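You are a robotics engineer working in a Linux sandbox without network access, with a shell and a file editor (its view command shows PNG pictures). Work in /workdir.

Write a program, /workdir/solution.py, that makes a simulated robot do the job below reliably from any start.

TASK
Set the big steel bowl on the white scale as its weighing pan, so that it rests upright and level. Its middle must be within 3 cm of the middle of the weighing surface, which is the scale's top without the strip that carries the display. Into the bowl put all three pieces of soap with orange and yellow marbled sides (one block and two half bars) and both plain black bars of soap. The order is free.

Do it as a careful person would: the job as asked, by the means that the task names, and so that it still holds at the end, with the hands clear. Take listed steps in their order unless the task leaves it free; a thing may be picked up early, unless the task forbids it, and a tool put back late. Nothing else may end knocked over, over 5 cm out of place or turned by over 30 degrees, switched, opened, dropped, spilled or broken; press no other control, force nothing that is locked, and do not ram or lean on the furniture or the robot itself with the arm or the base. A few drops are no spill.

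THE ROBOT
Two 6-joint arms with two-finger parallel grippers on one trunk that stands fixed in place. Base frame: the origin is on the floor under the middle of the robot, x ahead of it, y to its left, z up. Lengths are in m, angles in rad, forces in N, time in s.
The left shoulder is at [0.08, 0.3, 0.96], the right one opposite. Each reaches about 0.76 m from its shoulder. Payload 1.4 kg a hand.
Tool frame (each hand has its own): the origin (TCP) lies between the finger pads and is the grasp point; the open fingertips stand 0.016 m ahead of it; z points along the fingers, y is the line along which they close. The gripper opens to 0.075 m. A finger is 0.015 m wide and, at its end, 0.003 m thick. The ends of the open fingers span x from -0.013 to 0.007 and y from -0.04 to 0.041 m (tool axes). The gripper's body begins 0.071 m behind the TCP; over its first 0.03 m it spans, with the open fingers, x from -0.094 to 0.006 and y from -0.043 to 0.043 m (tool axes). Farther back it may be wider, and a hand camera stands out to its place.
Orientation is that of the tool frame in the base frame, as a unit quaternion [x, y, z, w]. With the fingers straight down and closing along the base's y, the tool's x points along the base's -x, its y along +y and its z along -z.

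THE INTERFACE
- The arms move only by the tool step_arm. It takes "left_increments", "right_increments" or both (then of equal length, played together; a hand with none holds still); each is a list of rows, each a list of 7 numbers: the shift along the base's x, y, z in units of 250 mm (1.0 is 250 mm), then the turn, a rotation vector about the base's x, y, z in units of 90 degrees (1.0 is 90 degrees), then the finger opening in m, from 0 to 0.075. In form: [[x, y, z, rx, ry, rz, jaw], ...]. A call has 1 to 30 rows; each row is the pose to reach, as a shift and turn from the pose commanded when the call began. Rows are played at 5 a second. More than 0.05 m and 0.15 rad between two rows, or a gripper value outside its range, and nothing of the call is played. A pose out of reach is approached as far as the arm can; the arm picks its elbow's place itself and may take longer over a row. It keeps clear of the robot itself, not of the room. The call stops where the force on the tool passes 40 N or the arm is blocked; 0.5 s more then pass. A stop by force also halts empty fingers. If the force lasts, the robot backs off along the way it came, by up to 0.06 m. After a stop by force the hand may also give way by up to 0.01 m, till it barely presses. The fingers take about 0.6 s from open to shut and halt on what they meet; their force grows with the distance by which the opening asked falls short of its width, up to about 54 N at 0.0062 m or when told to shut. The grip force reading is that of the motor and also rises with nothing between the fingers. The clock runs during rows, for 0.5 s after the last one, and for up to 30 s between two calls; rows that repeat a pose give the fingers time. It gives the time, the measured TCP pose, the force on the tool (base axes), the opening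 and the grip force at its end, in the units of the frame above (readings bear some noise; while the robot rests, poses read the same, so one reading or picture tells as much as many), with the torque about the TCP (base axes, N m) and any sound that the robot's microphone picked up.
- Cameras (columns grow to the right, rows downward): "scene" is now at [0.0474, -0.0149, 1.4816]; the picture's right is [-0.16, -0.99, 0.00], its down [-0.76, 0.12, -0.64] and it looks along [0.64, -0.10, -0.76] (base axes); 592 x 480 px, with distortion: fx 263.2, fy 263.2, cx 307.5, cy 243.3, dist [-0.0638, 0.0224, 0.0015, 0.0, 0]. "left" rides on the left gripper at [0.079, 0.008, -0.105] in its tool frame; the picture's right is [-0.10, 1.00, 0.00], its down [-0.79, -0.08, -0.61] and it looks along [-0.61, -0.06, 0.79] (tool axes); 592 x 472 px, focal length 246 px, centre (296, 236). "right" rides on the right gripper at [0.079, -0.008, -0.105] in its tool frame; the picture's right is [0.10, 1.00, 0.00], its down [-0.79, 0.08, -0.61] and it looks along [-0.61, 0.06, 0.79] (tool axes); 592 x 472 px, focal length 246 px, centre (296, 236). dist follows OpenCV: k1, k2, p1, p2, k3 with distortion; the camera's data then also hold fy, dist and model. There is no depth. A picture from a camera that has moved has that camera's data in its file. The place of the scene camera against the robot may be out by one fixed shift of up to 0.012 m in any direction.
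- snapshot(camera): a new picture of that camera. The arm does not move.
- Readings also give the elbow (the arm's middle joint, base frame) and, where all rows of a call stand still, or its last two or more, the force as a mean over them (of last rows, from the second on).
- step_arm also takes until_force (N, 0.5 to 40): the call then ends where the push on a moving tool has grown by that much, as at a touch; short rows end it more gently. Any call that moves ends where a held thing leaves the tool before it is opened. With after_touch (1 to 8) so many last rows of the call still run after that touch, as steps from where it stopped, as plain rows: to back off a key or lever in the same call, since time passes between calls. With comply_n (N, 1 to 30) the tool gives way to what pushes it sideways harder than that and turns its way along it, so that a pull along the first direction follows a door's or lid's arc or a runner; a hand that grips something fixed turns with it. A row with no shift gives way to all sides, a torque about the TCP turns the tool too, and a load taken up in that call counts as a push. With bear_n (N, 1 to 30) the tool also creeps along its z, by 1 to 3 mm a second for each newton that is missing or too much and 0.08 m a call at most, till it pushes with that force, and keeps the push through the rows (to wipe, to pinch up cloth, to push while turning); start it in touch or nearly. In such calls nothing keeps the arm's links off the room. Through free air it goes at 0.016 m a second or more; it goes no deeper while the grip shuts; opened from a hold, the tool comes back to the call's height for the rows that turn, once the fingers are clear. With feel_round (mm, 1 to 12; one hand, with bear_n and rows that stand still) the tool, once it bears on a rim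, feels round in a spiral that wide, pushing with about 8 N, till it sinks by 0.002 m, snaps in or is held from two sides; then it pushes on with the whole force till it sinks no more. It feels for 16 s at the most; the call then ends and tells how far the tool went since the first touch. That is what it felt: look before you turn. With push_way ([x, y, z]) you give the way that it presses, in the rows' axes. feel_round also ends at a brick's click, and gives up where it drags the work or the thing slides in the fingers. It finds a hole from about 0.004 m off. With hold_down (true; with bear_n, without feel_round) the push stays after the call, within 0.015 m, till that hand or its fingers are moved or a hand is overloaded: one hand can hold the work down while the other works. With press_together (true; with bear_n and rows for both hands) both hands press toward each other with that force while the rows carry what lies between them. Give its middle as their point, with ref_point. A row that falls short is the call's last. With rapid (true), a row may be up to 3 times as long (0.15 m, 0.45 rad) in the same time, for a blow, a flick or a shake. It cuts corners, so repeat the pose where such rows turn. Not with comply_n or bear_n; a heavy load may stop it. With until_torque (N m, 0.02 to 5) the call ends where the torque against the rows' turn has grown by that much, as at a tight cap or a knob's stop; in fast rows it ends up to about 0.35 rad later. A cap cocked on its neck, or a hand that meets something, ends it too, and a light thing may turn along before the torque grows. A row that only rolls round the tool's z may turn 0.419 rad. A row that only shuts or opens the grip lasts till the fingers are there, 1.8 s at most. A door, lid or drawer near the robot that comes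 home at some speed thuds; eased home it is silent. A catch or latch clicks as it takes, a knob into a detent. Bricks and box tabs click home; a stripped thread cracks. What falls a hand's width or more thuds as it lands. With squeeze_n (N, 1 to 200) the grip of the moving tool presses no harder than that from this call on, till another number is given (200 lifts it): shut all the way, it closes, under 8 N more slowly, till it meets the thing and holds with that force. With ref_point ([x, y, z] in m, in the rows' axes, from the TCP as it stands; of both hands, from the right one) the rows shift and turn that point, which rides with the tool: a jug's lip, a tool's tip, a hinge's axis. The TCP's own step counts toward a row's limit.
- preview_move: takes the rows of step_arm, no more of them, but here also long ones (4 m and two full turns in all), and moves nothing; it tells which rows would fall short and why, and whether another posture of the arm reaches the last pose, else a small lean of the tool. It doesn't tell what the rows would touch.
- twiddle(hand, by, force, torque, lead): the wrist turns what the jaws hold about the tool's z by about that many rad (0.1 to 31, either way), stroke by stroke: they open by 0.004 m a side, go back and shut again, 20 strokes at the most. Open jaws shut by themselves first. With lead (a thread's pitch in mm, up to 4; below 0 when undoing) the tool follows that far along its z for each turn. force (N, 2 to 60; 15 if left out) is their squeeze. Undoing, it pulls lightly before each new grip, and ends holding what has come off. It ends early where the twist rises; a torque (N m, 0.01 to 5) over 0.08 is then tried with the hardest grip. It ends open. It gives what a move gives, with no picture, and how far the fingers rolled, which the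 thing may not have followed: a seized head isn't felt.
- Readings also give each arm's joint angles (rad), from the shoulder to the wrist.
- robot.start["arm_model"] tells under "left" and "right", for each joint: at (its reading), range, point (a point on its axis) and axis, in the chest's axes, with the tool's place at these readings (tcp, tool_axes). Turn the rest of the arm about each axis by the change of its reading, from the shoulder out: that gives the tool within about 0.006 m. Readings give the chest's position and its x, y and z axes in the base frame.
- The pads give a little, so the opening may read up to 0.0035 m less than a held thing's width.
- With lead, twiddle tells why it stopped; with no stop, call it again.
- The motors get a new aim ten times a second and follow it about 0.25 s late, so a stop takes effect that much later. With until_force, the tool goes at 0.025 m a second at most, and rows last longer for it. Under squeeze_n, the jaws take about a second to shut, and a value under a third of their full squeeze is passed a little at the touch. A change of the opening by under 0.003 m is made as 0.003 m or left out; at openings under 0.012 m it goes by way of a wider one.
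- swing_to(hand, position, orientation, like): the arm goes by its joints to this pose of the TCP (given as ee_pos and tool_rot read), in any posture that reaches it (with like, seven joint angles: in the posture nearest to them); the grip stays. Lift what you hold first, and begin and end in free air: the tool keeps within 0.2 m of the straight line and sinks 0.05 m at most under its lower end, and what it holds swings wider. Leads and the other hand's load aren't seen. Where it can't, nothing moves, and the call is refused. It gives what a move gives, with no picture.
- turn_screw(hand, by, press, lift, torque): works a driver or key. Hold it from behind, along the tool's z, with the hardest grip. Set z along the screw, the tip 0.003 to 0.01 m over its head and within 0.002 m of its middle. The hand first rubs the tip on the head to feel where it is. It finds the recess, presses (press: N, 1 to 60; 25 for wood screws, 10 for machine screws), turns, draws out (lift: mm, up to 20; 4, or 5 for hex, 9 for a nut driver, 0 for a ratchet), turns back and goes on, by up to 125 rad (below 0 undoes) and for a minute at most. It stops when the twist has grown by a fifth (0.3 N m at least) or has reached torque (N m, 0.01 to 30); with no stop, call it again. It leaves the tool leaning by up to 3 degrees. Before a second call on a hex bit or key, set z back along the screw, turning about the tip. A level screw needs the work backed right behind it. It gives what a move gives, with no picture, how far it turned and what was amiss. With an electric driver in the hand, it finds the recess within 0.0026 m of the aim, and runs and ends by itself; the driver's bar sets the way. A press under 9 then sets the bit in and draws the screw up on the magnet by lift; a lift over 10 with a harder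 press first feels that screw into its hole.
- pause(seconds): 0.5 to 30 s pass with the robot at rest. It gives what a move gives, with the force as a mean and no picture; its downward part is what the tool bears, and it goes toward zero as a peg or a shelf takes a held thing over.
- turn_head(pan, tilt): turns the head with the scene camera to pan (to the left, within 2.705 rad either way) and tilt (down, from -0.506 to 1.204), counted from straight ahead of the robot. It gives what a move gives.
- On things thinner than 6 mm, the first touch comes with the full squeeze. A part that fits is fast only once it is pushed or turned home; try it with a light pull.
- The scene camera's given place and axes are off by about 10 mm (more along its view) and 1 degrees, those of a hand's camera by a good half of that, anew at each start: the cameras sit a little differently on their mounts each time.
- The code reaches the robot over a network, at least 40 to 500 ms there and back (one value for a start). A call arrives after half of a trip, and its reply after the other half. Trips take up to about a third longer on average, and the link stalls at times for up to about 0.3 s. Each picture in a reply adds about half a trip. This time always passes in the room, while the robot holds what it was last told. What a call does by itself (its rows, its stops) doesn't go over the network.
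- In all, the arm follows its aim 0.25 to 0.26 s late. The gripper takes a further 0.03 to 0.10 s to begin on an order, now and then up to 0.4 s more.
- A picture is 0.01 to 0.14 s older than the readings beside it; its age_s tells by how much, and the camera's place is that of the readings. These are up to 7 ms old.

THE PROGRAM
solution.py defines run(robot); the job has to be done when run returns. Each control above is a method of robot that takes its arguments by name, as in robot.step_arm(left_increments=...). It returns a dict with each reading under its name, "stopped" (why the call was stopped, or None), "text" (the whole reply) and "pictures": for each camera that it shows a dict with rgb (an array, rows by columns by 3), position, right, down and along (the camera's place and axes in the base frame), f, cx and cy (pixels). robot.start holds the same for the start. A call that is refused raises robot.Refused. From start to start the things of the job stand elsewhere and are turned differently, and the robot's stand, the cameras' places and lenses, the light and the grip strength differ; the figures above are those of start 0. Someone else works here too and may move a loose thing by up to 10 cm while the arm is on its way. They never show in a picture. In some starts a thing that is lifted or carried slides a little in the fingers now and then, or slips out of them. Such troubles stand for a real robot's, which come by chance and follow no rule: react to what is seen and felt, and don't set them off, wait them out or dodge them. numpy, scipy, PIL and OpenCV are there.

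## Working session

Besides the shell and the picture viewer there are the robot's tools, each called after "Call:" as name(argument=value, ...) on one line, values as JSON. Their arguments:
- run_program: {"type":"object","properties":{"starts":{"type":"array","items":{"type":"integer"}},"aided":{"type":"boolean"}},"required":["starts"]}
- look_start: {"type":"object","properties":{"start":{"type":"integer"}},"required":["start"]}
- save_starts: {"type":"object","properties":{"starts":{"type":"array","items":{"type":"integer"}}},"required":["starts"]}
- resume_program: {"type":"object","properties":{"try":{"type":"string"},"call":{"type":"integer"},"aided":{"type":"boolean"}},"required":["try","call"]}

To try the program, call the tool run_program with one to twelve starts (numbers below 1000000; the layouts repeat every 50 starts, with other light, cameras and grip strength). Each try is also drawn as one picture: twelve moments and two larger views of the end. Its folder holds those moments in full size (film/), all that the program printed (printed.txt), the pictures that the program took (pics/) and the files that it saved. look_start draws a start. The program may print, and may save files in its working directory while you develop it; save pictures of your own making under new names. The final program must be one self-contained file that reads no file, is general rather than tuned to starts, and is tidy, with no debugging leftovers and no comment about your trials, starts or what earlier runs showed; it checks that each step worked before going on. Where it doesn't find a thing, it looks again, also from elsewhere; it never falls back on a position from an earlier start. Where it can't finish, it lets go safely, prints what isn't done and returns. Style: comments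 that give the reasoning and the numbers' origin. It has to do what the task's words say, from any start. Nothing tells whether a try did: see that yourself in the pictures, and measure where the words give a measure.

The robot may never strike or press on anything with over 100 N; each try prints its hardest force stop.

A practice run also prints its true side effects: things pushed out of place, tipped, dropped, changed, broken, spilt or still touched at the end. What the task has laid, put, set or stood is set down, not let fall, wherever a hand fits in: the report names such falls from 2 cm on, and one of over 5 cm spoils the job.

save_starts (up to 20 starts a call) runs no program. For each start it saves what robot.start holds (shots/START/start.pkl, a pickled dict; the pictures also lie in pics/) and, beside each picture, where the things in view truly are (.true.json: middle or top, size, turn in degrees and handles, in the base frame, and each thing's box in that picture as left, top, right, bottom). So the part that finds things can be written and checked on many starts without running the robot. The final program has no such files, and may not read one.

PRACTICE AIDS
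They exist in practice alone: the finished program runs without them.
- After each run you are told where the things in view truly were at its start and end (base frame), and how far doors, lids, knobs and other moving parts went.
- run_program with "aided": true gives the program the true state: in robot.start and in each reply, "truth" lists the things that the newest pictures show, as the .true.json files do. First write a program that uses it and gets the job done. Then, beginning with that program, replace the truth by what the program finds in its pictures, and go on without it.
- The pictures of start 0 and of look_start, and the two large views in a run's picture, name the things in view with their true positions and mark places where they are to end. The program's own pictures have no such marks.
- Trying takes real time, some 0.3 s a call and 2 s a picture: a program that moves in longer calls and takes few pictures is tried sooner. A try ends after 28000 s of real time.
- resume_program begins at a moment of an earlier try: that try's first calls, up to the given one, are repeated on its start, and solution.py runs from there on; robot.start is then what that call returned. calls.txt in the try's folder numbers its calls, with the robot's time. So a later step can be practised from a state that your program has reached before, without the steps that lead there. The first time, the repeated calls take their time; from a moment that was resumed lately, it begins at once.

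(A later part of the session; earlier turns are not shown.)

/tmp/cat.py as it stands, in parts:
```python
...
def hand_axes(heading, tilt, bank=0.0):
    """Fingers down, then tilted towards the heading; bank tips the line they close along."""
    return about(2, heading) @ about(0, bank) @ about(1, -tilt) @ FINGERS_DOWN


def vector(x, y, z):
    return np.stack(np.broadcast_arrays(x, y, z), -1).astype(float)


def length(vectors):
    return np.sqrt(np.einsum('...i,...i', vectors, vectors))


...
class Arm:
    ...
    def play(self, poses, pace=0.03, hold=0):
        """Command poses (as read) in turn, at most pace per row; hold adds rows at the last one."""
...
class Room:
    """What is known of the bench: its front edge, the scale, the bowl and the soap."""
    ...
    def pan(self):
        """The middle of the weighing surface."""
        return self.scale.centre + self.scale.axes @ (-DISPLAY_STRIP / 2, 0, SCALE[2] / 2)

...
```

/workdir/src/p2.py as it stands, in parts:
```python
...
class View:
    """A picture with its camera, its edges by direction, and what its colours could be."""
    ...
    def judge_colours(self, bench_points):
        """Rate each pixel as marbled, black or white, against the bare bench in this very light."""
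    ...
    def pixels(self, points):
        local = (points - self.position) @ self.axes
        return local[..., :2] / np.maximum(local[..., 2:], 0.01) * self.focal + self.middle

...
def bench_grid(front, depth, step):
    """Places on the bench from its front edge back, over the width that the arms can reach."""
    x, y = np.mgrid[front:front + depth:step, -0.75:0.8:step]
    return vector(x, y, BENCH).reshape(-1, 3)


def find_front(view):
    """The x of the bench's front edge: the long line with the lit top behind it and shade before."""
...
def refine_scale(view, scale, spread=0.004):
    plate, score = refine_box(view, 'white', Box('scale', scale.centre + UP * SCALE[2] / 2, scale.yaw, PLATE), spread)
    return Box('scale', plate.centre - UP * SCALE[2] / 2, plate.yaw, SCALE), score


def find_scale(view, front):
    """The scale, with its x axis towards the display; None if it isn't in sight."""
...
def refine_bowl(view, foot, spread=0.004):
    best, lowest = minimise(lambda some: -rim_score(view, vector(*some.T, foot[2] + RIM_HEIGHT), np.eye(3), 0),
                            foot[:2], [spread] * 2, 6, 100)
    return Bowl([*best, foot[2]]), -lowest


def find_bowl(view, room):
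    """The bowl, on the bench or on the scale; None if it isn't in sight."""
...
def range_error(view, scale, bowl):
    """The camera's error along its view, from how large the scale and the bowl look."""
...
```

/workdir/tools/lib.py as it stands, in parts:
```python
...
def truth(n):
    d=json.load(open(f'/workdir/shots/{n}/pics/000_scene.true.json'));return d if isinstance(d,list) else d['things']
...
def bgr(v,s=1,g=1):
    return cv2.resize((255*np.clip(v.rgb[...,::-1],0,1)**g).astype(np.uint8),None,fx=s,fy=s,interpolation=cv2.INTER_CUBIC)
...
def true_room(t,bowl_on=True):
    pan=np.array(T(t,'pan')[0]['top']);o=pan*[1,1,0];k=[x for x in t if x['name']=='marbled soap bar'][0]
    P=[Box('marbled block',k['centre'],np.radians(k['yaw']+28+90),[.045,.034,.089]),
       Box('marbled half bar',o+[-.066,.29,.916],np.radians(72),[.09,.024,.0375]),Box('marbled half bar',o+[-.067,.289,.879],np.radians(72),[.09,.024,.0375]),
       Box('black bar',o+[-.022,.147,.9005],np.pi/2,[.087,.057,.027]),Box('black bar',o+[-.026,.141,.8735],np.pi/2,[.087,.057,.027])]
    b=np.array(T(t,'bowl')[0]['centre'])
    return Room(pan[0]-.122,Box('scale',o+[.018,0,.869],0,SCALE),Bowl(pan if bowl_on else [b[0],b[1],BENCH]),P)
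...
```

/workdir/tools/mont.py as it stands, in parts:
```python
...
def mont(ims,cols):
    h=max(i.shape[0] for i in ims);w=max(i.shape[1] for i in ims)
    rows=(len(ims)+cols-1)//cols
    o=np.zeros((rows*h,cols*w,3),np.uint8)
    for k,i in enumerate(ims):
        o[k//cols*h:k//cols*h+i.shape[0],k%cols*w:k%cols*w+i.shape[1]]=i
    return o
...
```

```bash
cd /workdir && ls runs runs/007_start1 runs/007_start1/pics | head -80; cat shots/0/pics/000_scene.true.json | head -c 5000
```

```text
runs:
003_start3
004_start3
005_start0
006_start0
007_start1
007_start15
007_start5
008_start5
009_start5
010_start5
011_start5

runs/007_start1:
calls.txt
film
film.png
log.pkl
pics
printed.txt
solution.py

runs/007_start1/pics:
000_left.json
000_left.png
000_right.json
000_right.png
000_scene.json
000_scene.png
010_scene.json
010_scene.png
013_left.json
013_left.png
016_left.json
016_left.png
018_left.json
018_left.png
021_left.json
021_left.png
023_left.json
023_left.png
026_left.json
026_left.png
028_left.json
028_left.png
031_left.json
031_left.png
033_left.json
033_left.png
036_left.json
036_left.png
038_left.json
038_left.png
041_left.json
041_left.png
044_left.json
044_left.png
046_left.json
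046_left.png
{"time_s": 0.0, "things": [{"name": "steel mixing bowl", "centre": [0.596, -0.368, 0.922], "size": [0.26, 0.256, 0.125], "yaw": 3.0, "tilt": 0, "foot_top_z": [0.86, 0.985], "box": [357, 172, 446, 241]}, {"name": "kitchen scale pan", "top": [0.612, -0.08, 0.878], "size": [0.146, 0.14], "yaw": 90.0}, {"name": "marbled soap half bar", "centre": [0.546, 0.21, 0.916], "size": [0.093, 0.052, 0.038], "yaw": -90.0, "tilt": 0, "foot_top_z": [0.897, 0.935], "box": [188, 239, 224, 256]}, {"name": "marbled soap half bar", "centre": [0.545, 0.209, 0.879], "size": [0.094, 0.051, 0.039], "yaw": -90.0, "tilt": 0, "foot_top_z": [0.86, 0.899], "box": [193, 251, 228, 264]}, {"name": "marbled soap bar", "centre": [0.539, 0.356, 0.904], "size": [0.049, 0.056, 0.089], "yaw": 81.0, "tilt": 0, "foot_top_z": [0.86, 0.949]}, {"name": "tar soap bar", "centre": [0.59, 0.067, 0.9], "size": [0.089, 0.06, 0.027], "yaw": -90.0, "tilt": 0, "foot_top_z": [0.887, 0.914], "box": [242, 223, 272, 246]}, {"name": "tar soap bar", "centre": [0.586, 0.061, 0.873], "size": [0.088, 0.058, 0.027], "yaw": -90.0, "tilt": 0, "foot_top_z": [0.86, 0.887], "box": [245, 230, 276, 252]}, {"name": "clay soap bar", "centre": [0.608, 0.364, 0.893], "size": [0.083, 0.02, 0.065], "yaw": -90.0, "tilt": 0, "foot_top_z": [0.86, 0.925], "box": [158, 232, 177, 251]}, {"name": "plain soap bar", "centre": [0.627, 0.241, 0.873], "size": [0.089, 0.058, 0.025], "yaw": -90.0, "tilt": 0, "foot_top_z": [0.86, 0.885], "box": [186, 233, 218, 249]}, {"name": "plain soap bar", "centre": [0.627, 0.24, 0.9], "size": [0.089, 0.06, 0.03], "yaw": -90.0, "tilt": 0, "foot_top_z": [0.885, 0.916], "box": [182, 223, 216, 244]}, {"name": "clay soap bar", "centre": [0.63, 0.364, 0.893], "size": [0.087, 0.023, 0.065], "yaw": -90.0, "tilt": 0, "foot_top_z":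 [0.86, 0.925], "box": [165, 226, 179, 245]}, {"name": "plain soap bar", "centre": [0.629, 0.223, 0.929], "size": [0.09, 0.06, 0.027], "yaw": -90.0, "tilt": 0, "foot_top_z": [0.916, 0.942], "box": [185, 213, 219, 236]}, {"name": "rose soap bar", "centre": [0.652, 0.365, 0.893], "size": [0.09, 0.02, 0.065], "yaw": -90.0, "tilt": 0, "foot_top_z": [0.86, 0.925], "box": [167, 221, 180, 239]}, {"name": "rose soap bar", "centre": [0.672, 0.364, 0.892], "size": [0.09, 0.02, 0.064], "yaw": -90.0, "tilt": 0, "foot_top_z": [0.86, 0.924], "box": [166, 217, 182, 235]}, {"name": "sage soap bar", "centre": [0.695, 0.26, 0.893], "size": [0.09, 0.023, 0.067], "yaw": -90.0, "tilt": 0, "foot_top_z": [0.86, 0.927], "box": [179, 208, 211, 227]}, {"name": "rose soap bar", "centre": [0.695, 0.364, 0.892], "size": [0.089, 0.025, 0.065], "yaw": -90.0, "tilt": 0, "foot_top_z": [0.86, 0.925], "box": [161, 211, 182, 230]}]}
```

View /workdir/start0/pics/000_scene.png

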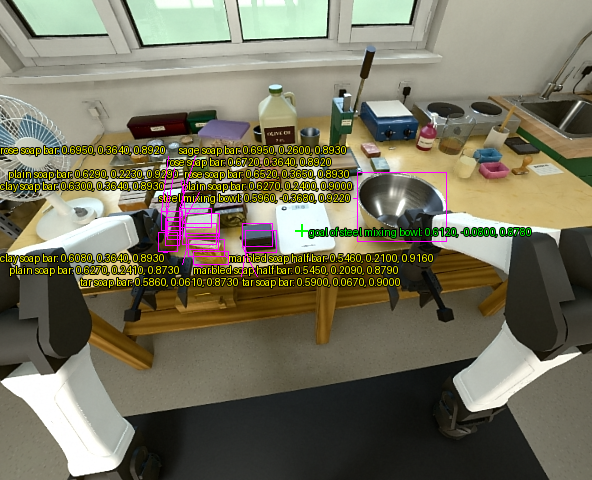

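```bash
cd /workdir && python -c "
import cv2,numpy as np
ims=[]
for n in (1,5,15):
    im=cv2.imread(f'runs/007_start{n}/pics/010_scene.png')
    ims.append(cv2.resize(im[150:300,80:480],None,fx=3.5,fy=3.5,interpolation=cv2.INTER_CUBIC))
cv2.imwrite('view/a.png',np.vstack(ims))
"; cat tools/pm.py tools/mont.py
```

```text
import sys,glob;sys.path.insert(0,'/workdir/tools')
from mont import *
R=sys.argv[1];sel=sys.argv[2] if len(sys.argv)>2 else ''
fs=[f for f in sorted(glob.glob(R+'/pics/*.png')) if '000_' not in f and sel in f]
if len(sys.argv)>3: fs=eval('fs['+sys.argv[3]+']')
ims=[]
for f in fs:
    i=cv2.imread(f)
    if 'scene' in f: i=cv2.resize(i[110:350,150:446],None,fx=2,fy=2,interpolation=cv2.INTER_CUBIC)
    i=cv2.resize(i,None,fx=0.75,fy=0.75,interpolation=cv2.INTER_AREA)
    cv2.putText(i,f[-14:],(3,14),0,0.5,(0,0,255),1);ims.append(i)
cv2.imwrite('/workdir/view/a.png',mont(ims,4))
import sys,cv2,numpy as np
def mont(ims,cols):
    h=max(i.shape[0] for i in ims);w=max(i.shape[1] for i in ims)
    rows=(len(ims)+cols-1)//cols
    o=np.zeros((rows*h,cols*w,3),np.uint8)
    for k,i in enumerate(ims):
        o[k//cols*h:k//cols*h+i.shape[0],k%cols*w:k%cols*w+i.shape[1]]=i
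    return o
if __name__=='__main__':
    out=sys.argv[1];cols=int(sys.argv[2]);s=float(sys.argv[3])
    ims=[]
    for f in sys.argv[4:]:
        i=cv2.imread(f); i=cv2.resize(i,None,fx=s,fy=s,interpolation=cv2.INTER_CUBIC if s>1 else cv2.INTER_AREA)
        cv2.putText(i,f[-30:],(3,12),0,0.4,(0,0,255),1); ims.append(i)
    cv2.imwrite(out,mont(ims,cols))
```

View /workdir/view/a.png

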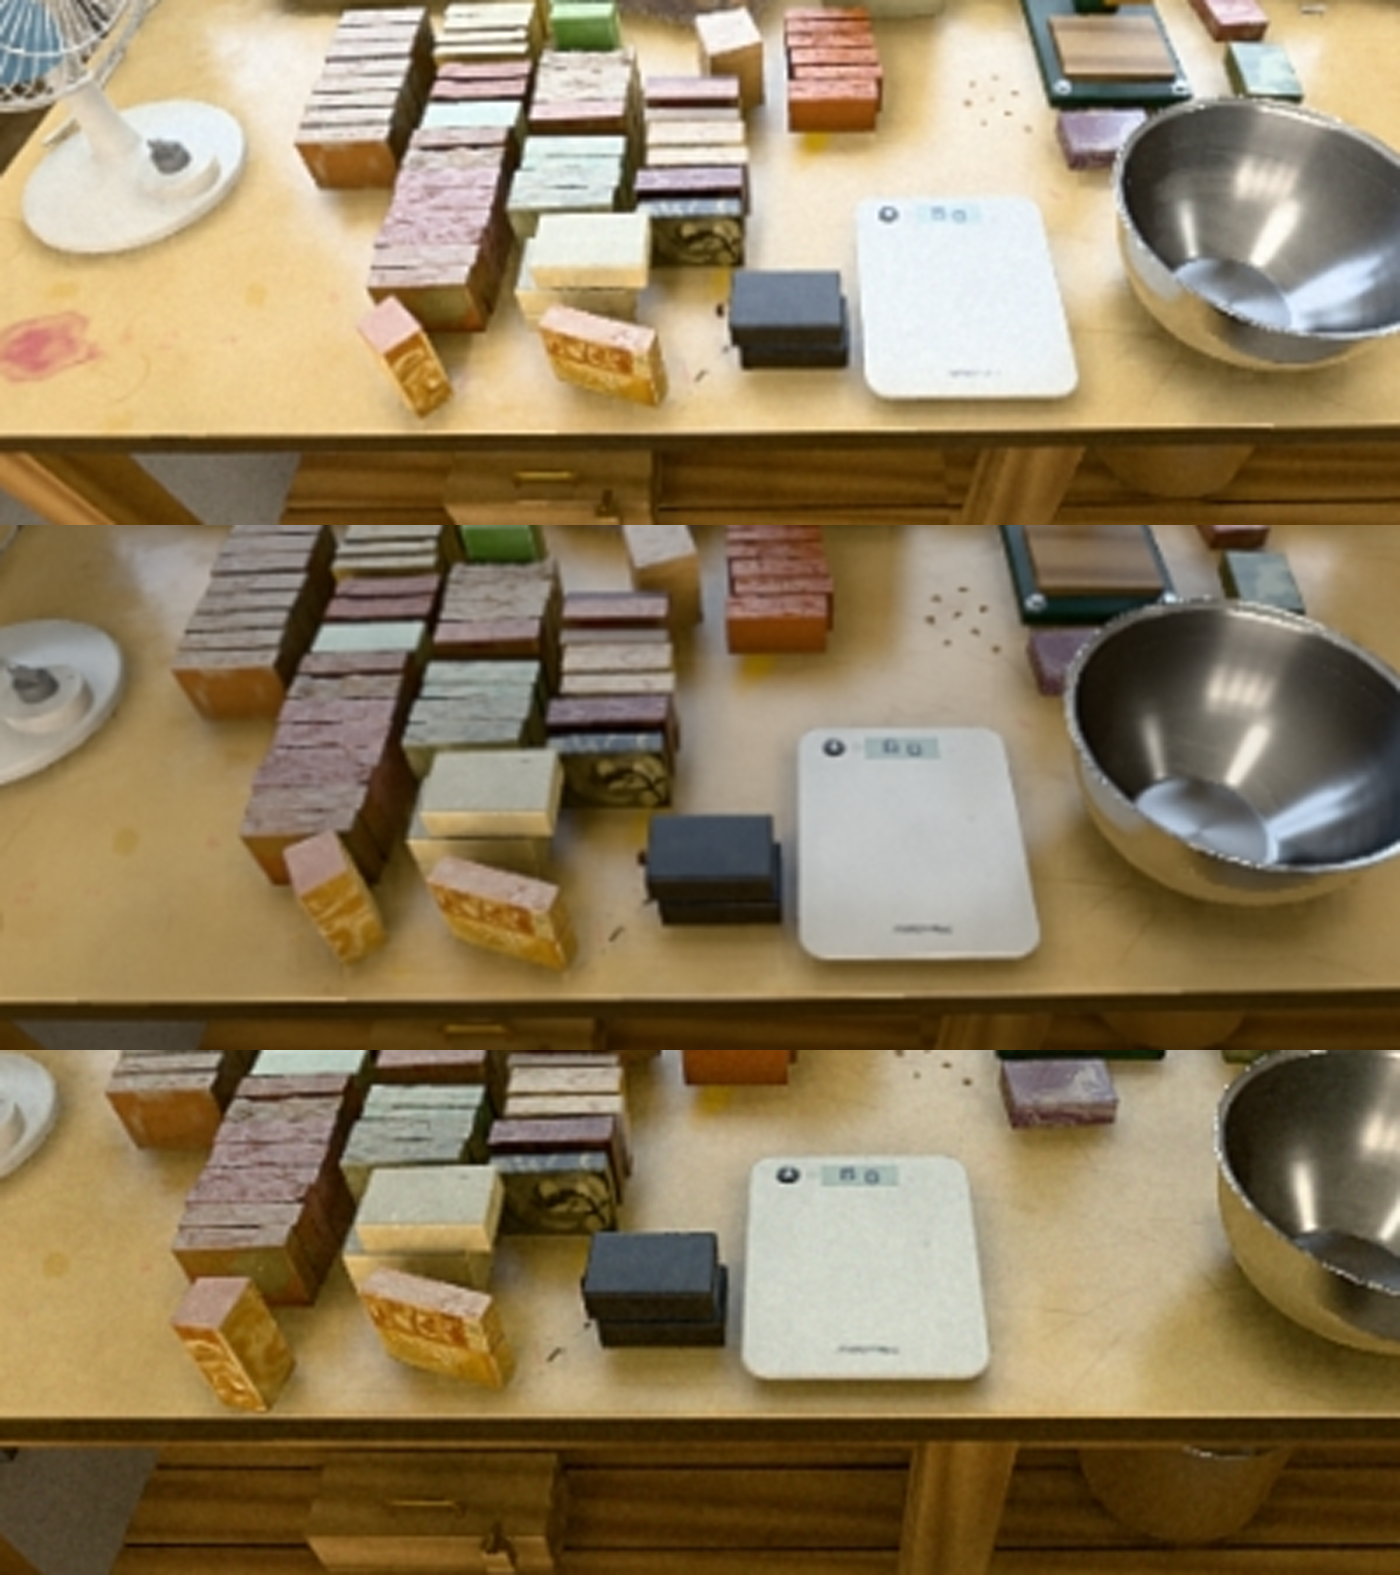

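```bash
cd /workdir && mkdir -p dev && cat > dev/collect.py <<'EOF'


def run(robot):
    import pickle
    arms=[Arm(robot,n) for n in('left','right')]
    for a in arms:
        p=a.reading[0]
        a.play([(vector(p[0]-0.04,p[1],1.02),hand_axes(0,0.3)),(vector(p[0]-0.03,p[1],1.12),hand_axes(0,0.7)),(vector(0.25,0.5*a.side,1.1),hand_axes(0.7*a.side,0.6))],0.035)
    robot.turn_head(pan=0,tilt=0.9)
    s=robot.snapshot(camera='scene')
    pickle.dump(dict(start=robot.start,scene=s),open('log.pkl','wb'))
EOF
cat src/p[1-4].py dev/collect.py > solution.py
```

```text
(no output)
```

Call:
run_program(starts=[0,2,3,4,6,7,8,9,10,18,20,34], aided=true)

```text
start 0: the program ran to its end; ended at 9 s after 4 calls; force stops 0; side effects: none; picture: runs/012_start0/film.png
truly, at the start (base frame, m): steel mixing bowl middle [0.596, -0.368, 0.922], turned 3.0 degrees; kitchen scale pan top [0.612, -0.08, 0.878], turned 90.0 degrees; marbled soap half bar middle [0.546, 0.21, 0.916], turned -90.0 degrees; marbled soap half bar middle [0.545, 0.209, 0.879], turned -90.0 degrees; marbled soap bar middle [0.539, 0.356, 0.904], turned 81.0 degrees; tar soap bar middle [0.59, 0.067, 0.9], turned -90.0 degrees; tar soap bar middle [0.586, 0.061, 0.873], turned -90.0 degrees; clay soap bar middle [0.608, 0.364, 0.893], turned -90.0 degrees; plain soap bar middle [0.627, 0.241, 0.873], turned -90.0 degrees; plain soap bar middle [0.627, 0.24, 0.9], turned -90.0 degrees; clay soap bar middle [0.63, 0.364, 0.893], turned -90.0 degrees; plain soap bar middle [0.629, 0.223, 0.929], turned -90.0 degrees; rose soap bar middle [0.652, 0.365, 0.893], turned -90.0 degrees; rose soap bar middle [0.672, 0.364, 0.892], turned -90.0 degrees; sage soap bar middle [0.695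, 0.26, 0.893], turned -90.0 degrees; rose soap bar middle [0.695, 0.364, 0.892], turned -90.0 degrees
truly, at the end (base frame, m): steel mixing bowl middle [0.596, -0.368, 0.922], turned 3.0 degrees; kitchen scale pan top [0.612, -0.08, 0.878], turned 90.0 degrees; marbled soap half bar middle [0.546, 0.21, 0.916], turned -90.0 degrees; marbled soap half bar middle [0.545, 0.209, 0.879], turned -90.0 degrees; marbled soap bar middle [0.539, 0.356, 0.904], turned 81.0 degrees; tar soap bar middle [0.59, 0.067, 0.9], turned -90.0 degrees; tar soap bar middle [0.586, 0.061, 0.873], turned -90.0 degrees; clay soap bar middle [0.608, 0.364, 0.893], turned -90.0 degrees

start 2: the program ran to its end; ended at 9 s after 4 calls; force stops 0; side effects: none; picture: runs/012_start2/film.png
truly, at the start (base frame, m): steel mixing bowl middle [0.64, -0.31, 0.922], turned -90.0 degrees; kitchen scale pan top [0.612, -0.08, 0.878], turned 90.0 degrees; marbled soap half bar middle [0.546, 0.21, 0.916], turned -90.0 degrees; marbled soap half bar middle [0.545, 0.209, 0.879], turned -90.0 degrees; marbled soap bar middle [0.528, 0.323, 0.904], turned -43.0 degrees; tar soap bar middle [0.59, 0.067, 0.9], turned -90.0 degrees; tar soap bar middle [0.586, 0.061, 0.873], turned -90.0 degrees; clay soap bar middle [0.608, 0.364, 0.893], turned -90.0 degrees; plain soap bar middle [0.627, 0.241, 0.873], turned -90.0 degrees; plain soap bar middle [0.627, 0.24, 0.9], turned -90.0 degrees; clay soap bar middle [0.63, 0.364, 0.893], turned -90.0 degrees; plain soap bar middle [0.629, 0.223, 0.929], turned -90.0 degrees; rose soap bar middle [0.652, 0.365, 0.893], turned -90.0 degrees; rose soap bar middle [0.672, 0.364, 0.892], turned -90.0 degrees; sage soap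 bar middle [0.695, 0.26, 0.893], turned -90.0 degrees; rose soap bar middle [0.695, 0.364, 0.892], turned -90.0 degrees
truly, at the end (base frame, m): steel mixing bowl middle [0.64, -0.31, 0.922], turned -90.0 degrees; kitchen scale pan top [0.612, -0.08, 0.878], turned 90.0 degrees; marbled soap half bar middle [0.546, 0.21, 0.916], turned -90.0 degrees; marbled soap half bar middle [0.545, 0.209, 0.879], turned -90.0 degrees; marbled soap bar middle [0.528, 0.323, 0.904], turned -43.0 degrees; tar soap bar middle [0.59, 0.067, 0.9], turned -90.0 degrees; tar soap bar middle [0.586, 0.061, 0.873], turned -90.0 degrees; clay soap bar middle [0.608, 0.364, 0.893], turned -90.0 degrees
truly, parts that move: kitchen scale tare button slides from 0 (shut) to 2 (open) mm: -0 at the start, -0 to -0 on the way, -0 at the end

start 3: the program ran to its end; ended at 8 s after 4 calls; force stops 0; side effects: none; picture: runs/012_start3/film.png
truly, at the start (base frame, m): steel mixing bowl middle [0.517, -0.355, 0.922], turned -8.0 degrees; kitchen scale pan top [0.512, -0.08, 0.878], turned 90.0 degrees; marbled soap half bar middle [0.446, 0.21, 0.916], turned -90.0 degrees; marbled soap half bar middle [0.445, 0.209, 0.879], turned -90.0 degrees; marbled soap bar middle [0.426, 0.316, 0.904], turned -158.0 degrees; tar soap bar middle [0.49, 0.067, 0.9], turned -90.0 degrees; tar soap bar middle [0.486, 0.061, 0.873], turned -90.0 degrees; clay soap bar middle [0.508, 0.364, 0.893], turned -90.0 degrees; plain soap bar middle [0.527, 0.241, 0.873], turned -90.0 degrees; plain soap bar middle [0.527, 0.24, 0.9], turned -90.0 degrees; clay soap bar middle [0.53, 0.364, 0.893], turned -90.0 degrees; plain soap bar middle [0.529, 0.223, 0.929], turned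 -90.0 degrees; rose soap bar middle [0.552, 0.365, 0.893], turned -90.0 degrees; rose soap bar middle [0.572, 0.364, 0.892], turned -90.0 degrees; sage soap bar middle [0.595, 0.26, 0.893], turned -90.0 degrees; rose soap bar middle [0.595, 0.364, 0.892], turned -90.0 degrees
truly, at the end (base frame, m): steel mixing bowl middle [0.517, -0.355, 0.922], turned -8.0 degrees; kitchen scale pan top [0.512, -0.08, 0.878], turned 90.0 degrees; marbled soap half bar middle [0.446, 0.21, 0.916], turned -90.0 degrees; marbled soap half bar middle [0.445, 0.209, 0.879], turned -90.0 degrees; marbled soap bar middle [0.426, 0.316, 0.904], turned -158.0 degrees; tar soap bar middle [0.49, 0.067, 0.9], turned -90.0 degrees; tar soap bar middle [0.486, 0.061, 0.873], turned -90.0 degrees; clay soap bar middle [0.508, 0.364, 0.893], turned -90.0 degrees; clay soap bar middle [0.53, 0.364, 0.893], turned -90.0 degrees; rose soap bar middle [0.552, 0.365, 0.893], turned -90.0 degrees; rose soap bar middle [0.572, 0.364, 0.892], turned -90.0 degrees; rose soap bar middle [0.595, 0.364, 0.892], turned -90.0 degrees; plain soap bar middle [0.529, 0.223, 0.929], turned -90.0 degrees; plain soap bar middle [0.527, 0.24, 0.9], turned -90.0 degrees; plain soap bar middle [0.527, 0.241, 0.873], turned -90.0 degrees; rose soap bar middle [0.621, 0.365, 0.893], turned -90.0 degrees

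start 4: the program ran to its end; ended at 9 s after 4 calls; force stops 0; side effects: none; picture: runs/012_start4/film.png
truly, at the start (base frame, m): steel mixing bowl middle [0.54, -0.31, 0.922], turned -90.0 degrees; kitchen scale pan top [0.512, -0.08, 0.878], turned 90.0 degrees; marbled soap half bar middle [0.446, 0.21, 0.916], turned -90.0 degrees; marbled soap half bar middle [0.445, 0.209, 0.879], turned -90.0 degrees; marbled soap bar middle [0.437, 0.439, 0.904], turned -118.0 degrees; tar soap bar middle [0.49, 0.067, 0.9], turned -90.0 degrees; tar soap bar middle [0.486, 0.061, 0.873], turned -90.0 degrees; clay soap bar middle [0.508, 0.364, 0.893], turned -90.0 degrees; plain soap bar middle [0.527, 0.241, 0.873], turned -90.0 degrees; plain soap bar middle [0.527, 0.24, 0.9], turned -90.0 degrees; clay soap bar middle [0.53, 0.364, 0.893], turned -90.0 degrees; plain soap bar middle [0.529, 0.223, 0.929], turned -90.0 degrees; rose soap bar middle [0.552, 0.365, 0.893], turned -90.0 degrees; rose soap bar middle [0.572, 0.364, 0.892], turned -90.0 degrees; sage soap bar middle [0.595, 0.26, 0.893], turned -90.0 degrees; rose soap bar middle [0.595, 0.364, 0.892], turned -90.0 degrees
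truly, at the end (base frame, m): steel mixing bowl middle [0.54, -0.31, 0.922], turned -90.0 degrees; kitchen scale pan top [0.512, -0.08, 0.878], turned 90.0 degrees; marbled soap half bar middle [0.446, 0.21, 0.916], turned -90.0 degrees; marbled soap half bar middle [0.445, 0.209, 0.879], turned -90.0 degrees; marbled soap bar middle [0.437, 0.439, 0.904], turned -118.0 degrees; tar soap bar middle [0.49, 0.067, 0.9], turned -90.0 degrees; tar soap bar middle [0.486, 0.061, 0.873], turned -90.0 degrees; clay soap bar middle [0.508, 0.364, 0.893], turned -90.0 degrees; clay soap bar middle [0.53, 0.364, 0.893], turned -90.0 degrees; rose soap bar middle [0.552, 0.365, 0.893], turned -90.0 degrees; rose soap bar middle [0.572, 0.364, 0.892], turned -90.0 degrees; rose soap bar middle [0.595, 0.364, 0.892], turned -90.0 degrees; plain soap bar middle [0.529, 0.223, 0.929], turned -90.0 degrees; plain soap bar middle [0.527, 0.24, 0.9], turned -90.0 degrees; plain soap bar middle [0.527, 0.241, 0.873], turned -90.0 degrees; rose soap bar middle [0.621, 0.365, 0.893], turned -90.0 degrees
truly, parts that move: kitchen scale tare button slides from 0 (shut) to 2 (open) mm: -0 at the start, -0 to -0 on the way, -0 at the end

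start 6: the program ran to its end; ended at 9 s after 4 calls; force stops 0; side effects: none; picture: runs/012_start6/film.png
truly, at the start (base frame, m): steel mixing bowl middle [0.575, -0.256, 0.922], turned 0.0 degrees; kitchen scale pan top [0.562, 0.02, 0.878], turned 90.0 degrees; marbled soap half bar middle [0.496, 0.31, 0.916], turned -90.0 degrees; marbled soap half bar middle [0.495, 0.309, 0.879], turned -90.0 degrees; marbled soap bar middle [0.494, 0.442, 0.904], turned 173.0 degrees; tar soap bar middle [0.54, 0.167, 0.9], turned -90.0 degrees; tar soap bar middle [0.536, 0.161, 0.873], turned -90.0 degrees; plain soap bar middle [0.577, 0.34, 0.9], turned -90.0 degrees; plain soap bar middle [0.577, 0.341, 0.873], turned -90.0 degrees; plain soap bar middle [0.579, 0.323, 0.929], turned -90.0 degrees; soap crumb middle [0.57, 0.225, 0.861], turned -82.0 degrees; clay soap bar middle [0.558, 0.464, 0.893], turned -90.0 degrees; charcoal soap bar middle [0.629, 0.249, 0.893], turned -90.0 degrees; clay soap bar middle [0.58, 0.464, 0.893], turned -90.0 degrees; sage soap bar middle [0.645, 0.36, 0.893], turned -90.0 degrees; rose soap bar middle [0.602, 0.465, 0.893], turned -90.0 degrees
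truly, at the end (base frame, m): steel mixing bowl middle [0.575, -0.256, 0.922], turned 0.0 degrees; kitchen scale pan top [0.562, 0.02, 0.878], turned 90.0 degrees; marbled soap half bar middle [0.496, 0.31, 0.916], turned -90.0 degrees; marbled soap half bar middle [0.495, 0.309, 0.879], turned -90.0 degrees; marbled soap bar middle [0.494, 0.442, 0.904], turned 173.0 degrees; tar soap bar middle [0.54, 0.167, 0.9], turned -90.0 degrees; tar soap bar middle [0.536, 0.161, 0.873], turned -90.0 degrees; clay soap bar middle [0.558, 0.464, 0.893], turned -90.0 degrees; clay soap bar middle [0.58, 0.464, 0.893], turned -90.0 degrees; rose soap bar middle [0.602, 0.465, 0.893], turned -90.0 degrees; plain soap bar middle [0.579, 0.323, 0.929], turned -90.0 degrees; plain soap bar middle [0.577, 0.34, 0.9], turned -90.0 degrees; rose soap bar middle [0.622, 0.464, 0.892], turned -90.0 degrees; plain soap bar middle [0.577, 0.341, 0.873], turned -90.0 degrees

start 7: the program ran to its end; ended at 9 s after 4 calls; force stops 0; side effects: none; picture: runs/012_start7/film.png
truly, at the start (base frame, m): steel mixing bowl middle [0.534, -0.269, 0.922], turned -89.0 degrees; kitchen scale pan top [0.512, -0.03, 0.878], turned 90.0 degrees; marbled soap half bar middle [0.446, 0.26, 0.916], turned -90.0 degrees; marbled soap half bar middle [0.445, 0.259, 0.879], turned -90.0 degrees; marbled soap bar middle [0.426, 0.399, 0.904], turned -121.0 degrees; tar soap bar middle [0.49, 0.117, 0.9], turned -90.0 degrees; tar soap bar middle [0.486, 0.111, 0.873], turned -90.0 degrees; plain soap bar middle [0.527, 0.291, 0.873], turned -90.0 degrees; plain soap bar middle [0.527, 0.29, 0.9], turned -90.0 degrees; plain soap bar middle [0.529, 0.273, 0.929],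 turned -90.0 degrees; clay soap bar middle [0.508, 0.414, 0.893], turned -90.0 degrees; clay soap bar middle [0.53, 0.414, 0.893], turned -90.0 degrees; rose soap bar middle [0.552, 0.415, 0.893], turned -90.0 degrees; sage soap bar middle [0.595, 0.31, 0.893], turned -90.0 degrees; rose soap bar middle [0.572, 0.414, 0.892], turned -90.0 degrees; charcoal soap bar middle [0.579, 0.199, 0.893], turned -90.0 degrees
truly, at the end (base frame, m): steel mixing bowl middle [0.534, -0.269, 0.922], turned -89.0 degrees; kitchen scale pan top [0.512, -0.03, 0.878], turned 90.0 degrees; marbled soap half bar middle [0.446, 0.26, 0.916], turned -90.0 degrees; marbled soap half bar middle [0.445, 0.259, 0.879], turned -90.0 degrees; marbled soap bar middle [0.426, 0.399, 0.904], turned -121.0 degrees; tar soap bar middle [0.49, 0.117, 0.9], turned -90.0 degrees; tar soap bar middle [0.486, 0.111, 0.873], turned -90.0 degrees; clay soap bar middle [0.508, 0.414, 0.893], turned -90.0 degrees; clay soap bar middle [0.53, 0.414, 0.893], turned -90.0 degrees; rose soap bar middle [0.552, 0.415, 0.893], turned -90.0 degrees; rose soap bar middle [0.572, 0.414, 0.892], turned -90.0 degrees; plain soap bar middle [0.529, 0.273, 0.929], turned -90.0 degrees; plain soap bar middle [0.527, 0.29, 0.9], turned -90.0 degrees; rose soap bar middle [0.595, 0.414, 0.892], turned -90.0 degrees; plain soap bar middle [0.527, 0.291, 0.873], turned -90.0 degrees; rose soap bar middle [0.621, 0.415, 0.893], turned -90.0 degrees

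start 8: the program ran to its end; ended at 8 s after 4 calls; force stops 0; side effects: none; picture: runs/012_start8/film.png
truly, at the start (base frame, m): steel mixing bowl middle [0.547, -0.433, 0.922], turned 89.0 degrees; kitchen scale pan top [0.512, -0.08, 0.878], turned 90.0 degrees; marbled soap half bar middle [0.446, 0.21, 0.916], turned -90.0 degrees; marbled soap half bar middle [0.445, 0.209, 0.879], turned -90.0 degrees; marbled soap bar middle [0.424, 0.32, 0.904], turned -151.0 degrees; tar soap bar middle [0.49, 0.067, 0.9], turned -90.0 degrees; tar soap bar middle [0.486, 0.061, 0.873], turned -90.0 degrees; clay soap bar middle [0.508, 0.364, 0.893], turned -90.0 degrees; plain soap bar middle [0.527, 0.241, 0.873], turned -90.0 degrees; plain soap bar middle [0.527, 0.24, 0.9], turned -90.0 degrees; clay soap bar middle [0.53, 0.364, 0.893], turned -90.0 degrees; plain soap bar middle [0.529, 0.223, 0.929], turned -90.0 degrees; rose soap bar middle [0.552, 0.365, 0.893], turned -90.0 degrees; rose soap bar middle [0.572, 0.364, 0.892], turned -90.0 degrees; sage soap bar middle [0.595, 0.26, 0.893], turned -90.0 degrees; rose soap bar middle [0.595, 0.364, 0.892], turned -90.0 degrees
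truly, at the end (base frame, m): steel mixing bowl middle [0.547, -0.433, 0.922], turned 89.0 degrees; kitchen scale pan top [0.512, -0.08, 0.878], turned 90.0 degrees; marbled soap half bar middle [0.446, 0.21, 0.916], turned -90.0 degrees; marbled soap half bar middle [0.445, 0.209, 0.879], turned -90.0 degrees; marbled soap bar middle [0.424, 0.32, 0.904], turned -151.0 degrees; tar soap bar middle [0.49, 0.067, 0.9], turned -90.0 degrees; tar soap bar middle [0.486, 0.061, 0.873], turned -90.0 degrees; clay soap bar middle [0.508, 0.364, 0.893], turned -90.0 degrees; clay soap bar middle [0.53, 0.364, 0.893], turned -90.0 degrees; rose soap bar middle [0.552, 0.365, 0.893], turned -90.0 degrees; rose soap bar middle [0.572, 0.364, 0.892], turned -90.0 degrees; rose soap bar middle [0.595, 0.364, 0.892], turned -90.0 degrees; plain soap bar middle [0.529, 0.223, 0.929], turned -90.0 degrees; plain soap bar middle [0.527, 0.24, 0.9], turned -90.0 degrees

start 9: the program ran to its end; ended at 8 s after 4 calls; force stops 0; side effects: none; picture: runs/012_start9/film.png
truly, at the start (base frame, m): steel mixing bowl middle [0.583, -0.382, 0.922], turned 92.0 degrees; kitchen scale pan top [0.562, -0.08, 0.878], turned 90.0 degrees; marbled soap half bar middle [0.496, 0.21, 0.916], turned -90.0 degrees; marbled soap half bar middle [0.495, 0.209, 0.879], turned -90.0 degrees; marbled soap bar middle [0.499, 0.312, 0.904], turned 40.0 degrees; tar soap bar middle [0.54, 0.067, 0.9], turned -90.0 degrees; tar soap bar middle [0.536, 0.061, 0.873], turned -90.0 degrees; clay soap bar middle [0.558, 0.364, 0.893], turned -90.0 degrees; plain soap bar middle [0.577, 0.241, 0.873], turned -90.0 degrees; plain soap bar middle [0.577, 0.24, 0.9], turned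 -90.0 degrees; clay soap bar middle [0.58, 0.364, 0.893], turned -90.0 degrees; plain soap bar middle [0.579, 0.223, 0.929], turned -90.0 degrees; rose soap bar middle [0.602, 0.365, 0.893], turned -90.0 degrees; rose soap bar middle [0.622, 0.364, 0.892], turned -90.0 degrees; sage soap bar middle [0.645, 0.26, 0.893], turned -90.0 degrees; rose soap bar middle [0.645, 0.364, 0.892], turned -90.0 degrees
truly, at the end (base frame, m): steel mixing bowl middle [0.583, -0.382, 0.922], turned 92.0 degrees; kitchen scale pan top [0.562, -0.08, 0.878], turned 90.0 degrees; marbled soap half bar middle [0.496, 0.21, 0.916], turned -90.0 degrees; marbled soap half bar middle [0.495, 0.209, 0.879], turned -90.0 degrees; marbled soap bar middle [0.499, 0.312, 0.904], turned 40.0 degrees; tar soap bar middle [0.54, 0.067, 0.9], turned -90.0 degrees; tar soap bar middle [0.536, 0.061, 0.873], turned -90.0 degrees; clay soap bar middle [0.558, 0.364, 0.893], turned -90.0 degrees; clay soap bar middle [0.58, 0.364, 0.893], turned -90.0 degrees; rose soap bar middle [0.602, 0.365, 0.893], turned -90.0 degrees

start 10: the program ran to its end; ended at 10 s after 4 calls; force stops 0; side effects: none; picture: runs/012_start10/film.png
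truly, at the start (base frame, m): steel mixing bowl middle [0.68, -0.497, 0.922], turned -86.0 degrees; kitchen scale pan top [0.612, -0.13, 0.878], turned 90.0 degrees; marbled soap half bar middle [0.546, 0.16, 0.916], turned -90.0 degrees; marbled soap half bar middle [0.545, 0.159, 0.879], turned -90.0 degrees; marbled soap bar middle [0.545, 0.328, 0.904], turned -137.0 degrees; tar soap bar middle [0.59, 0.017, 0.9], turned -90.0 degrees; tar soap bar middle [0.586, 0.011, 0.873], turned -90.0 degrees; clay soap bar middle [0.608, 0.314, 0.893], turned -90.0 degrees; clay soap bar middle [0.63, 0.314, 0.893], turned -90.0 degrees; plain soap bar middle [0.627, 0.191, 0.873], turned -90.0 degrees; plain soap bar middle [0.627, 0.19, 0.9], turned -90.0 degrees; rose soap bar middle [0.652, 0.315, 0.893], turned -90.0 degrees; plain soap bar middle [0.629, 0.173, 0.929], turned -90.0 degrees; rose soap bar middle [0.672, 0.314, 0.892], turned -90.0 degrees; rose soap bar middle [0.695, 0.314, 0.892], turned -90.0 degrees; sage soap bar middle [0.695, 0.21, 0.893], turned -90.0 degrees
truly, at the end (base frame, m): steel mixing bowl middle [0.68, -0.497, 0.922], turned -86.0 degrees; kitchen scale pan top [0.612, -0.13, 0.878], turned 90.0 degrees; marbled soap half bar middle [0.546, 0.16, 0.916], turned -90.0 degrees; marbled soap half bar middle [0.545, 0.159, 0.879], turned -90.0 degrees; marbled soap bar middle [0.545, 0.328, 0.904], turned -137.0 degrees; tar soap bar middle [0.59, 0.017, 0.9], turned -90.0 degrees; tar soap bar middle [0.586, 0.011, 0.873], turned -90.0 degrees; clay soap bar middle [0.608, 0.314, 0.893], turned -90.0 degrees

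start 18: the program ran to its end; ended at 8 s after 4 calls; force stops 0; side effects: none; picture: runs/012_start18/film.png
truly, at the start (base frame, m): steel mixing bowl middle [0.568, -0.379, 0.922], turned -88.0 degrees; kitchen scale pan top [0.562, -0.08, 0.878], turned 90.0 degrees; marbled soap half bar middle [0.496, 0.21, 0.916], turned -90.0 degrees; marbled soap half bar middle [0.495, 0.209, 0.879], turned -90.0 degrees; marbled soap bar middle [0.492, 0.369, 0.904], turned 178.0 degrees; tar soap bar middle [0.54, 0.067, 0.9], turned -90.0 degrees; tar soap bar middle [0.536, 0.061, 0.873], turned -90.0 degrees; clay soap bar middle [0.558, 0.364, 0.893], turned -90.0 degrees; plain soap bar middle [0.577, 0.241, 0.873], turned -90.0 degrees; plain soap bar middle [0.577, 0.24, 0.9], turned -90.0 degrees; clay soap bar middle [0.58, 0.364, 0.893], turned -90.0 degrees; plain soap bar middle [0.579, 0.223, 0.929], turned -90.0 degrees; rose soap bar middle [0.602, 0.365, 0.893], turned -90.0 degrees; rose soap bar middle [0.622, 0.364, 0.892], turned -90.0 degrees; sage soap bar middle [0.645, 0.26, 0.893], turned -90.0 degrees; rose soap bar middle [0.645, 0.364, 0.892], turned -90.0 degrees
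truly, at the end (base frame, m): steel mixing bowl middle [0.568, -0.379, 0.922], turned -88.0 degrees; kitchen scale pan top [0.562, -0.08, 0.878], turned 90.0 degrees; marbled soap half bar middle [0.496, 0.21, 0.916], turned -90.0 degrees; marbled soap half bar middle [0.495, 0.209, 0.879], turned -90.0 degrees; marbled soap bar middle [0.492, 0.369, 0.904], turned 178.0 degrees; tar soap bar middle [0.54, 0.067, 0.9], turned -90.0 degrees; tar soap bar middle [0.536, 0.061, 0.873], turned -90.0 degrees; clay soap bar middle [0.558, 0.364, 0.893], turned -90.0 degrees; clay soap bar middle [0.58, 0.364, 0.893], turned -90.0 degrees; rose soap bar middle [0.602, 0.365, 0.893], turned -90.0 degrees; rose soap bar middle [0.622, 0.364, 0.892], turned -90.0 degrees

start 20: the program ran to its end; ended at 8 s after 4 calls; force stops 0; side effects: none; picture: runs/012_start20/film.png
truly, at the start (base frame, m): steel mixing bowl middle [0.617, -0.443, 0.922], turned -167.0 degrees; kitchen scale pan top [0.612, -0.13, 0.878], turned 90.0 degrees; marbled soap half bar middle [0.546, 0.16, 0.916], turned -90.0 degrees; marbled soap half bar middle [0.545, 0.159, 0.879], turned -90.0 degrees; marbled soap bar middle [0.54, 0.308, 0.904], turned 50.0 degrees; tar soap bar middle [0.59, 0.017, 0.9], turned -90.0 degrees; tar soap bar middle [0.586, 0.011, 0.873], turned -90.0 degrees; clay soap bar middle [0.608, 0.314, 0.893], turned -90.0 degrees; clay soap bar middle [0.63, 0.314, 0.893], turned -90.0 degrees; plain soap bar middle [0.627, 0.191, 0.873], turned -90.0 degrees; plain soap bar middle [0.627, 0.19, 0.9], turned -90.0 degrees; rose soap bar middle [0.652, 0.315, 0.893], turned -90.0 degrees; plain soap bar middle [0.629, 0.173, 0.929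], turned -90.0 degrees; rose soap bar middle [0.672, 0.314, 0.892], turned -90.0 degrees; rose soap bar middle [0.695, 0.314, 0.892], turned -90.0 degrees; sage soap bar middle [0.695, 0.21, 0.893], turned -90.0 degrees
truly, at the end (base frame, m): steel mixing bowl middle [0.617, -0.443, 0.922], turned -167.0 degrees; kitchen scale pan top [0.612, -0.13, 0.878], turned 90.0 degrees; marbled soap half bar middle [0.546, 0.16, 0.916], turned -90.0 degrees; marbled soap half bar middle [0.545, 0.159, 0.879], turned -90.0 degrees; marbled soap bar middle [0.54, 0.308, 0.904], turned 50.0 degrees; tar soap bar middle [0.59, 0.017, 0.9], turned -90.0 degrees; tar soap bar middle [0.586, 0.011, 0.873], turned -90.0 degrees

start 34: the program ran to its end; ended at 9 s after 4 calls; force stops 0; side effects: none; picture: runs/012_start34/film.png
truly, at the start (base frame, m): steel mixing bowl middle [0.641, -0.394, 0.922], turned -89.0 degrees; kitchen scale pan top [0.612, -0.13, 0.878], turned 90.0 degrees; marbled soap half bar middle [0.546, 0.16, 0.916], turned -90.0 degrees; marbled soap half bar middle [0.545, 0.159, 0.879], turned -90.0 degrees; marbled soap bar middle [0.538, 0.314, 0.904], turned -138.0 degrees; tar soap bar middle [0.59, 0.017, 0.9], turned -90.0 degrees; tar soap bar middle [0.586, 0.011, 0.873], turned -90.0 degrees; clay soap bar middle [0.608, 0.314, 0.893], turned -90.0 degrees; clay soap bar middle [0.63, 0.314, 0.893], turned -90.0 degrees; plain soap bar middle [0.627, 0.191, 0.873], turned -90.0 degrees; plain soap bar middle [0.627, 0.19, 0.9], turned -90.0 degrees; rose soap bar middle [0.652, 0.315, 0.893], turned -90.0 degrees; plain soap bar middle [0.629, 0.173, 0.929], turned -90.0 degrees; rose soap bar middle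 [0.672, 0.314, 0.892], turned -90.0 degrees; rose soap bar middle [0.695, 0.314, 0.892], turned -90.0 degrees; sage soap bar middle [0.695, 0.21, 0.893], turned -90.0 degrees
truly, at the end (base frame, m): steel mixing bowl middle [0.641, -0.394, 0.922], turned -89.0 degrees; kitchen scale pan top [0.612, -0.13, 0.878], turned 90.0 degrees; marbled soap half bar middle [0.546, 0.16, 0.916], turned -90.0 degrees; marbled soap half bar middle [0.545, 0.159, 0.879], turned -90.0 degrees; marbled soap bar middle [0.538, 0.314, 0.904], turned -138.0 degrees; tar soap bar middle [0.59, 0.017, 0.9], turned -90.0 degrees; tar soap bar middle [0.586, 0.011, 0.873], turned -90.0 degrees
```

```bash
cd /workdir && cat >> tools/lib.py <<'EOF'
def parked():
    out=[]
    for d in sorted(glob.glob('/workdir/runs/012_start*')):
        L=pickle.load(open(d+'/log.pkl','rb'));n=int(d.split('start')[1]);out.append((n,L['scene']['pictures']['scene']))
    for n in(1,5,15):
        L=pickle.load(open(f'/workdir/runs/007_start{n}/log.pkl','rb'))
        out.append((n,[e for e in L[1:] if 'scene' in e.get('pictures',{})][0]['pictures']['scene']))
    return out
EOF
cat > /tmp/t3.py <<'EOF'
exec(open('/workdir/tools/lib.py').read())
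ims=[]
for n,p in parked():
    t0=time.time()
    v=View(p);f=find_front(v);v.judge_colours(bench_grid(f+0.02,0.06,0.02))
    s=find_scale(v,f);room=Room(f,s,None);b=find_bowl(v,room)
    tr=true_room(truth(n),False)
    e=range_error(v,s,b);v.position=v.position+e
    s=refine_scale(v,s)[0];b=refine_bowl(v,b.foot,0.008)[0];room=Room(find_front(v),s,b)
    print(n,'pan err',(room.pan-tr.pan)*1000,'bowl rel',(b.foot-tr.bowl.foot-room.pan+tr.pan)*1000,'front',room.front-room.pan[0],'range',length(e)*np.sign(e[0]),round(time.time()-t0,1))
    c=v.pixels(room.pan+[0,0.27,0]).astype(int);sl=np.s_[c[1]-45:c[1]+35,c[0]-100:c[0]+75]
    a=bgr(v)[sl];m=(np.dstack([v.colours['black'],v.colours['marbled'],v.colours['marbled']])*255).astype(np.uint8)[sl]
    ims.append(cv2.resize(np.hstack([a,m]),None,fx=2,fy=2,interpolation=cv2.INTER_CUBIC));cv2.putText(ims[-1],str(n),(3,14),0,.5,(0,0,255),1)
cv2.imwrite('/workdir/view/a.png',mont(ims,2))
EOF
python /tmp/t3.py
```

```text
0 pan err [ -0.047 -13.513   0.   ] bowl rel [-3.951  5.736  0.   ] front -0.11195330157974082 range 0.0 1.1
10 pan err [ 4.244 -4.654  0.   ] bowl rel [-12.733   7.718   0.   ] front -0.11224376583119478 range 0.0 1.0
18 pan err [-4.87  13.095  0.   ] bowl rel [-7.522 -8.453  0.   ] front -0.11513014533471677 range -0.005999999999999999 1.1
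2 pan err [-5.335 19.139  0.   ] bowl rel [0.22  3.723 0.   ] front -0.11266477749528969 range -0.018000000000000006 1.0
20 pan err [-6.638 -5.477  0.   ] bowl rel [ 7.272 -0.221  0.   ] front -0.11536152311155001 range 0.005999999999999998 1.1
3 pan err [-8.47  12.596  0.   ] bowl rel [-4.194  2.836  0.   ] front -0.11152979939607643 range -0.012000000000000005 1.1
34 pan err [4.861 2.035 0.   ] bowl rel [-5.421  6.054  0.   ] front -0.11286096814505209 range 0.005999999999999999 1.1
4 pan err [-13.09   -1.955   0.   ] bowl rel [ 0.813 -7.196  0.   ] front -0.11291026155732825 range 0.005999999999999999 1.1
6 pan err [-4.326  3.283  0.   ] bowl rel [ 2.419 -1.125  0.   ] front -0.1116736651686493 range 0.0 1.0
7 pan err [24.085 10.542  0.   ] bowl rel [-12.073   3.494   0.   ] front -0.11608485439138072 range 0.017999999999999995 1.1
8 pan err [12.007 22.296  0.   ] bowl rel [-1.551  6.828  0.   ] front -0.11400684903987623 range -0.018000000000000002 1.0
9 pan err [-17.951   2.509   0.   ] bowl rel [ 2.927 -7.106  0.   ] front -0.11404942579220556 range -0.012000000000000002 1.1
1 pan err [-12.86   -7.067   0.   ] bowl rel [-1.595  7.049  0.   ] front -0.11314017598229242 range 0.0059999999999999975 1.1
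5 pan err [11.453 -5.671  0.   ] bowl rel [1.015 4.7   0.   ] front -0.11345323662854268 range 0.024 1.0
15 pan err [  3.312 -16.585   0.   ] bowl rel [-0.822 -6.572  0.   ] front -0.11331203462979778 range -0.012000000000000004 0.9
```

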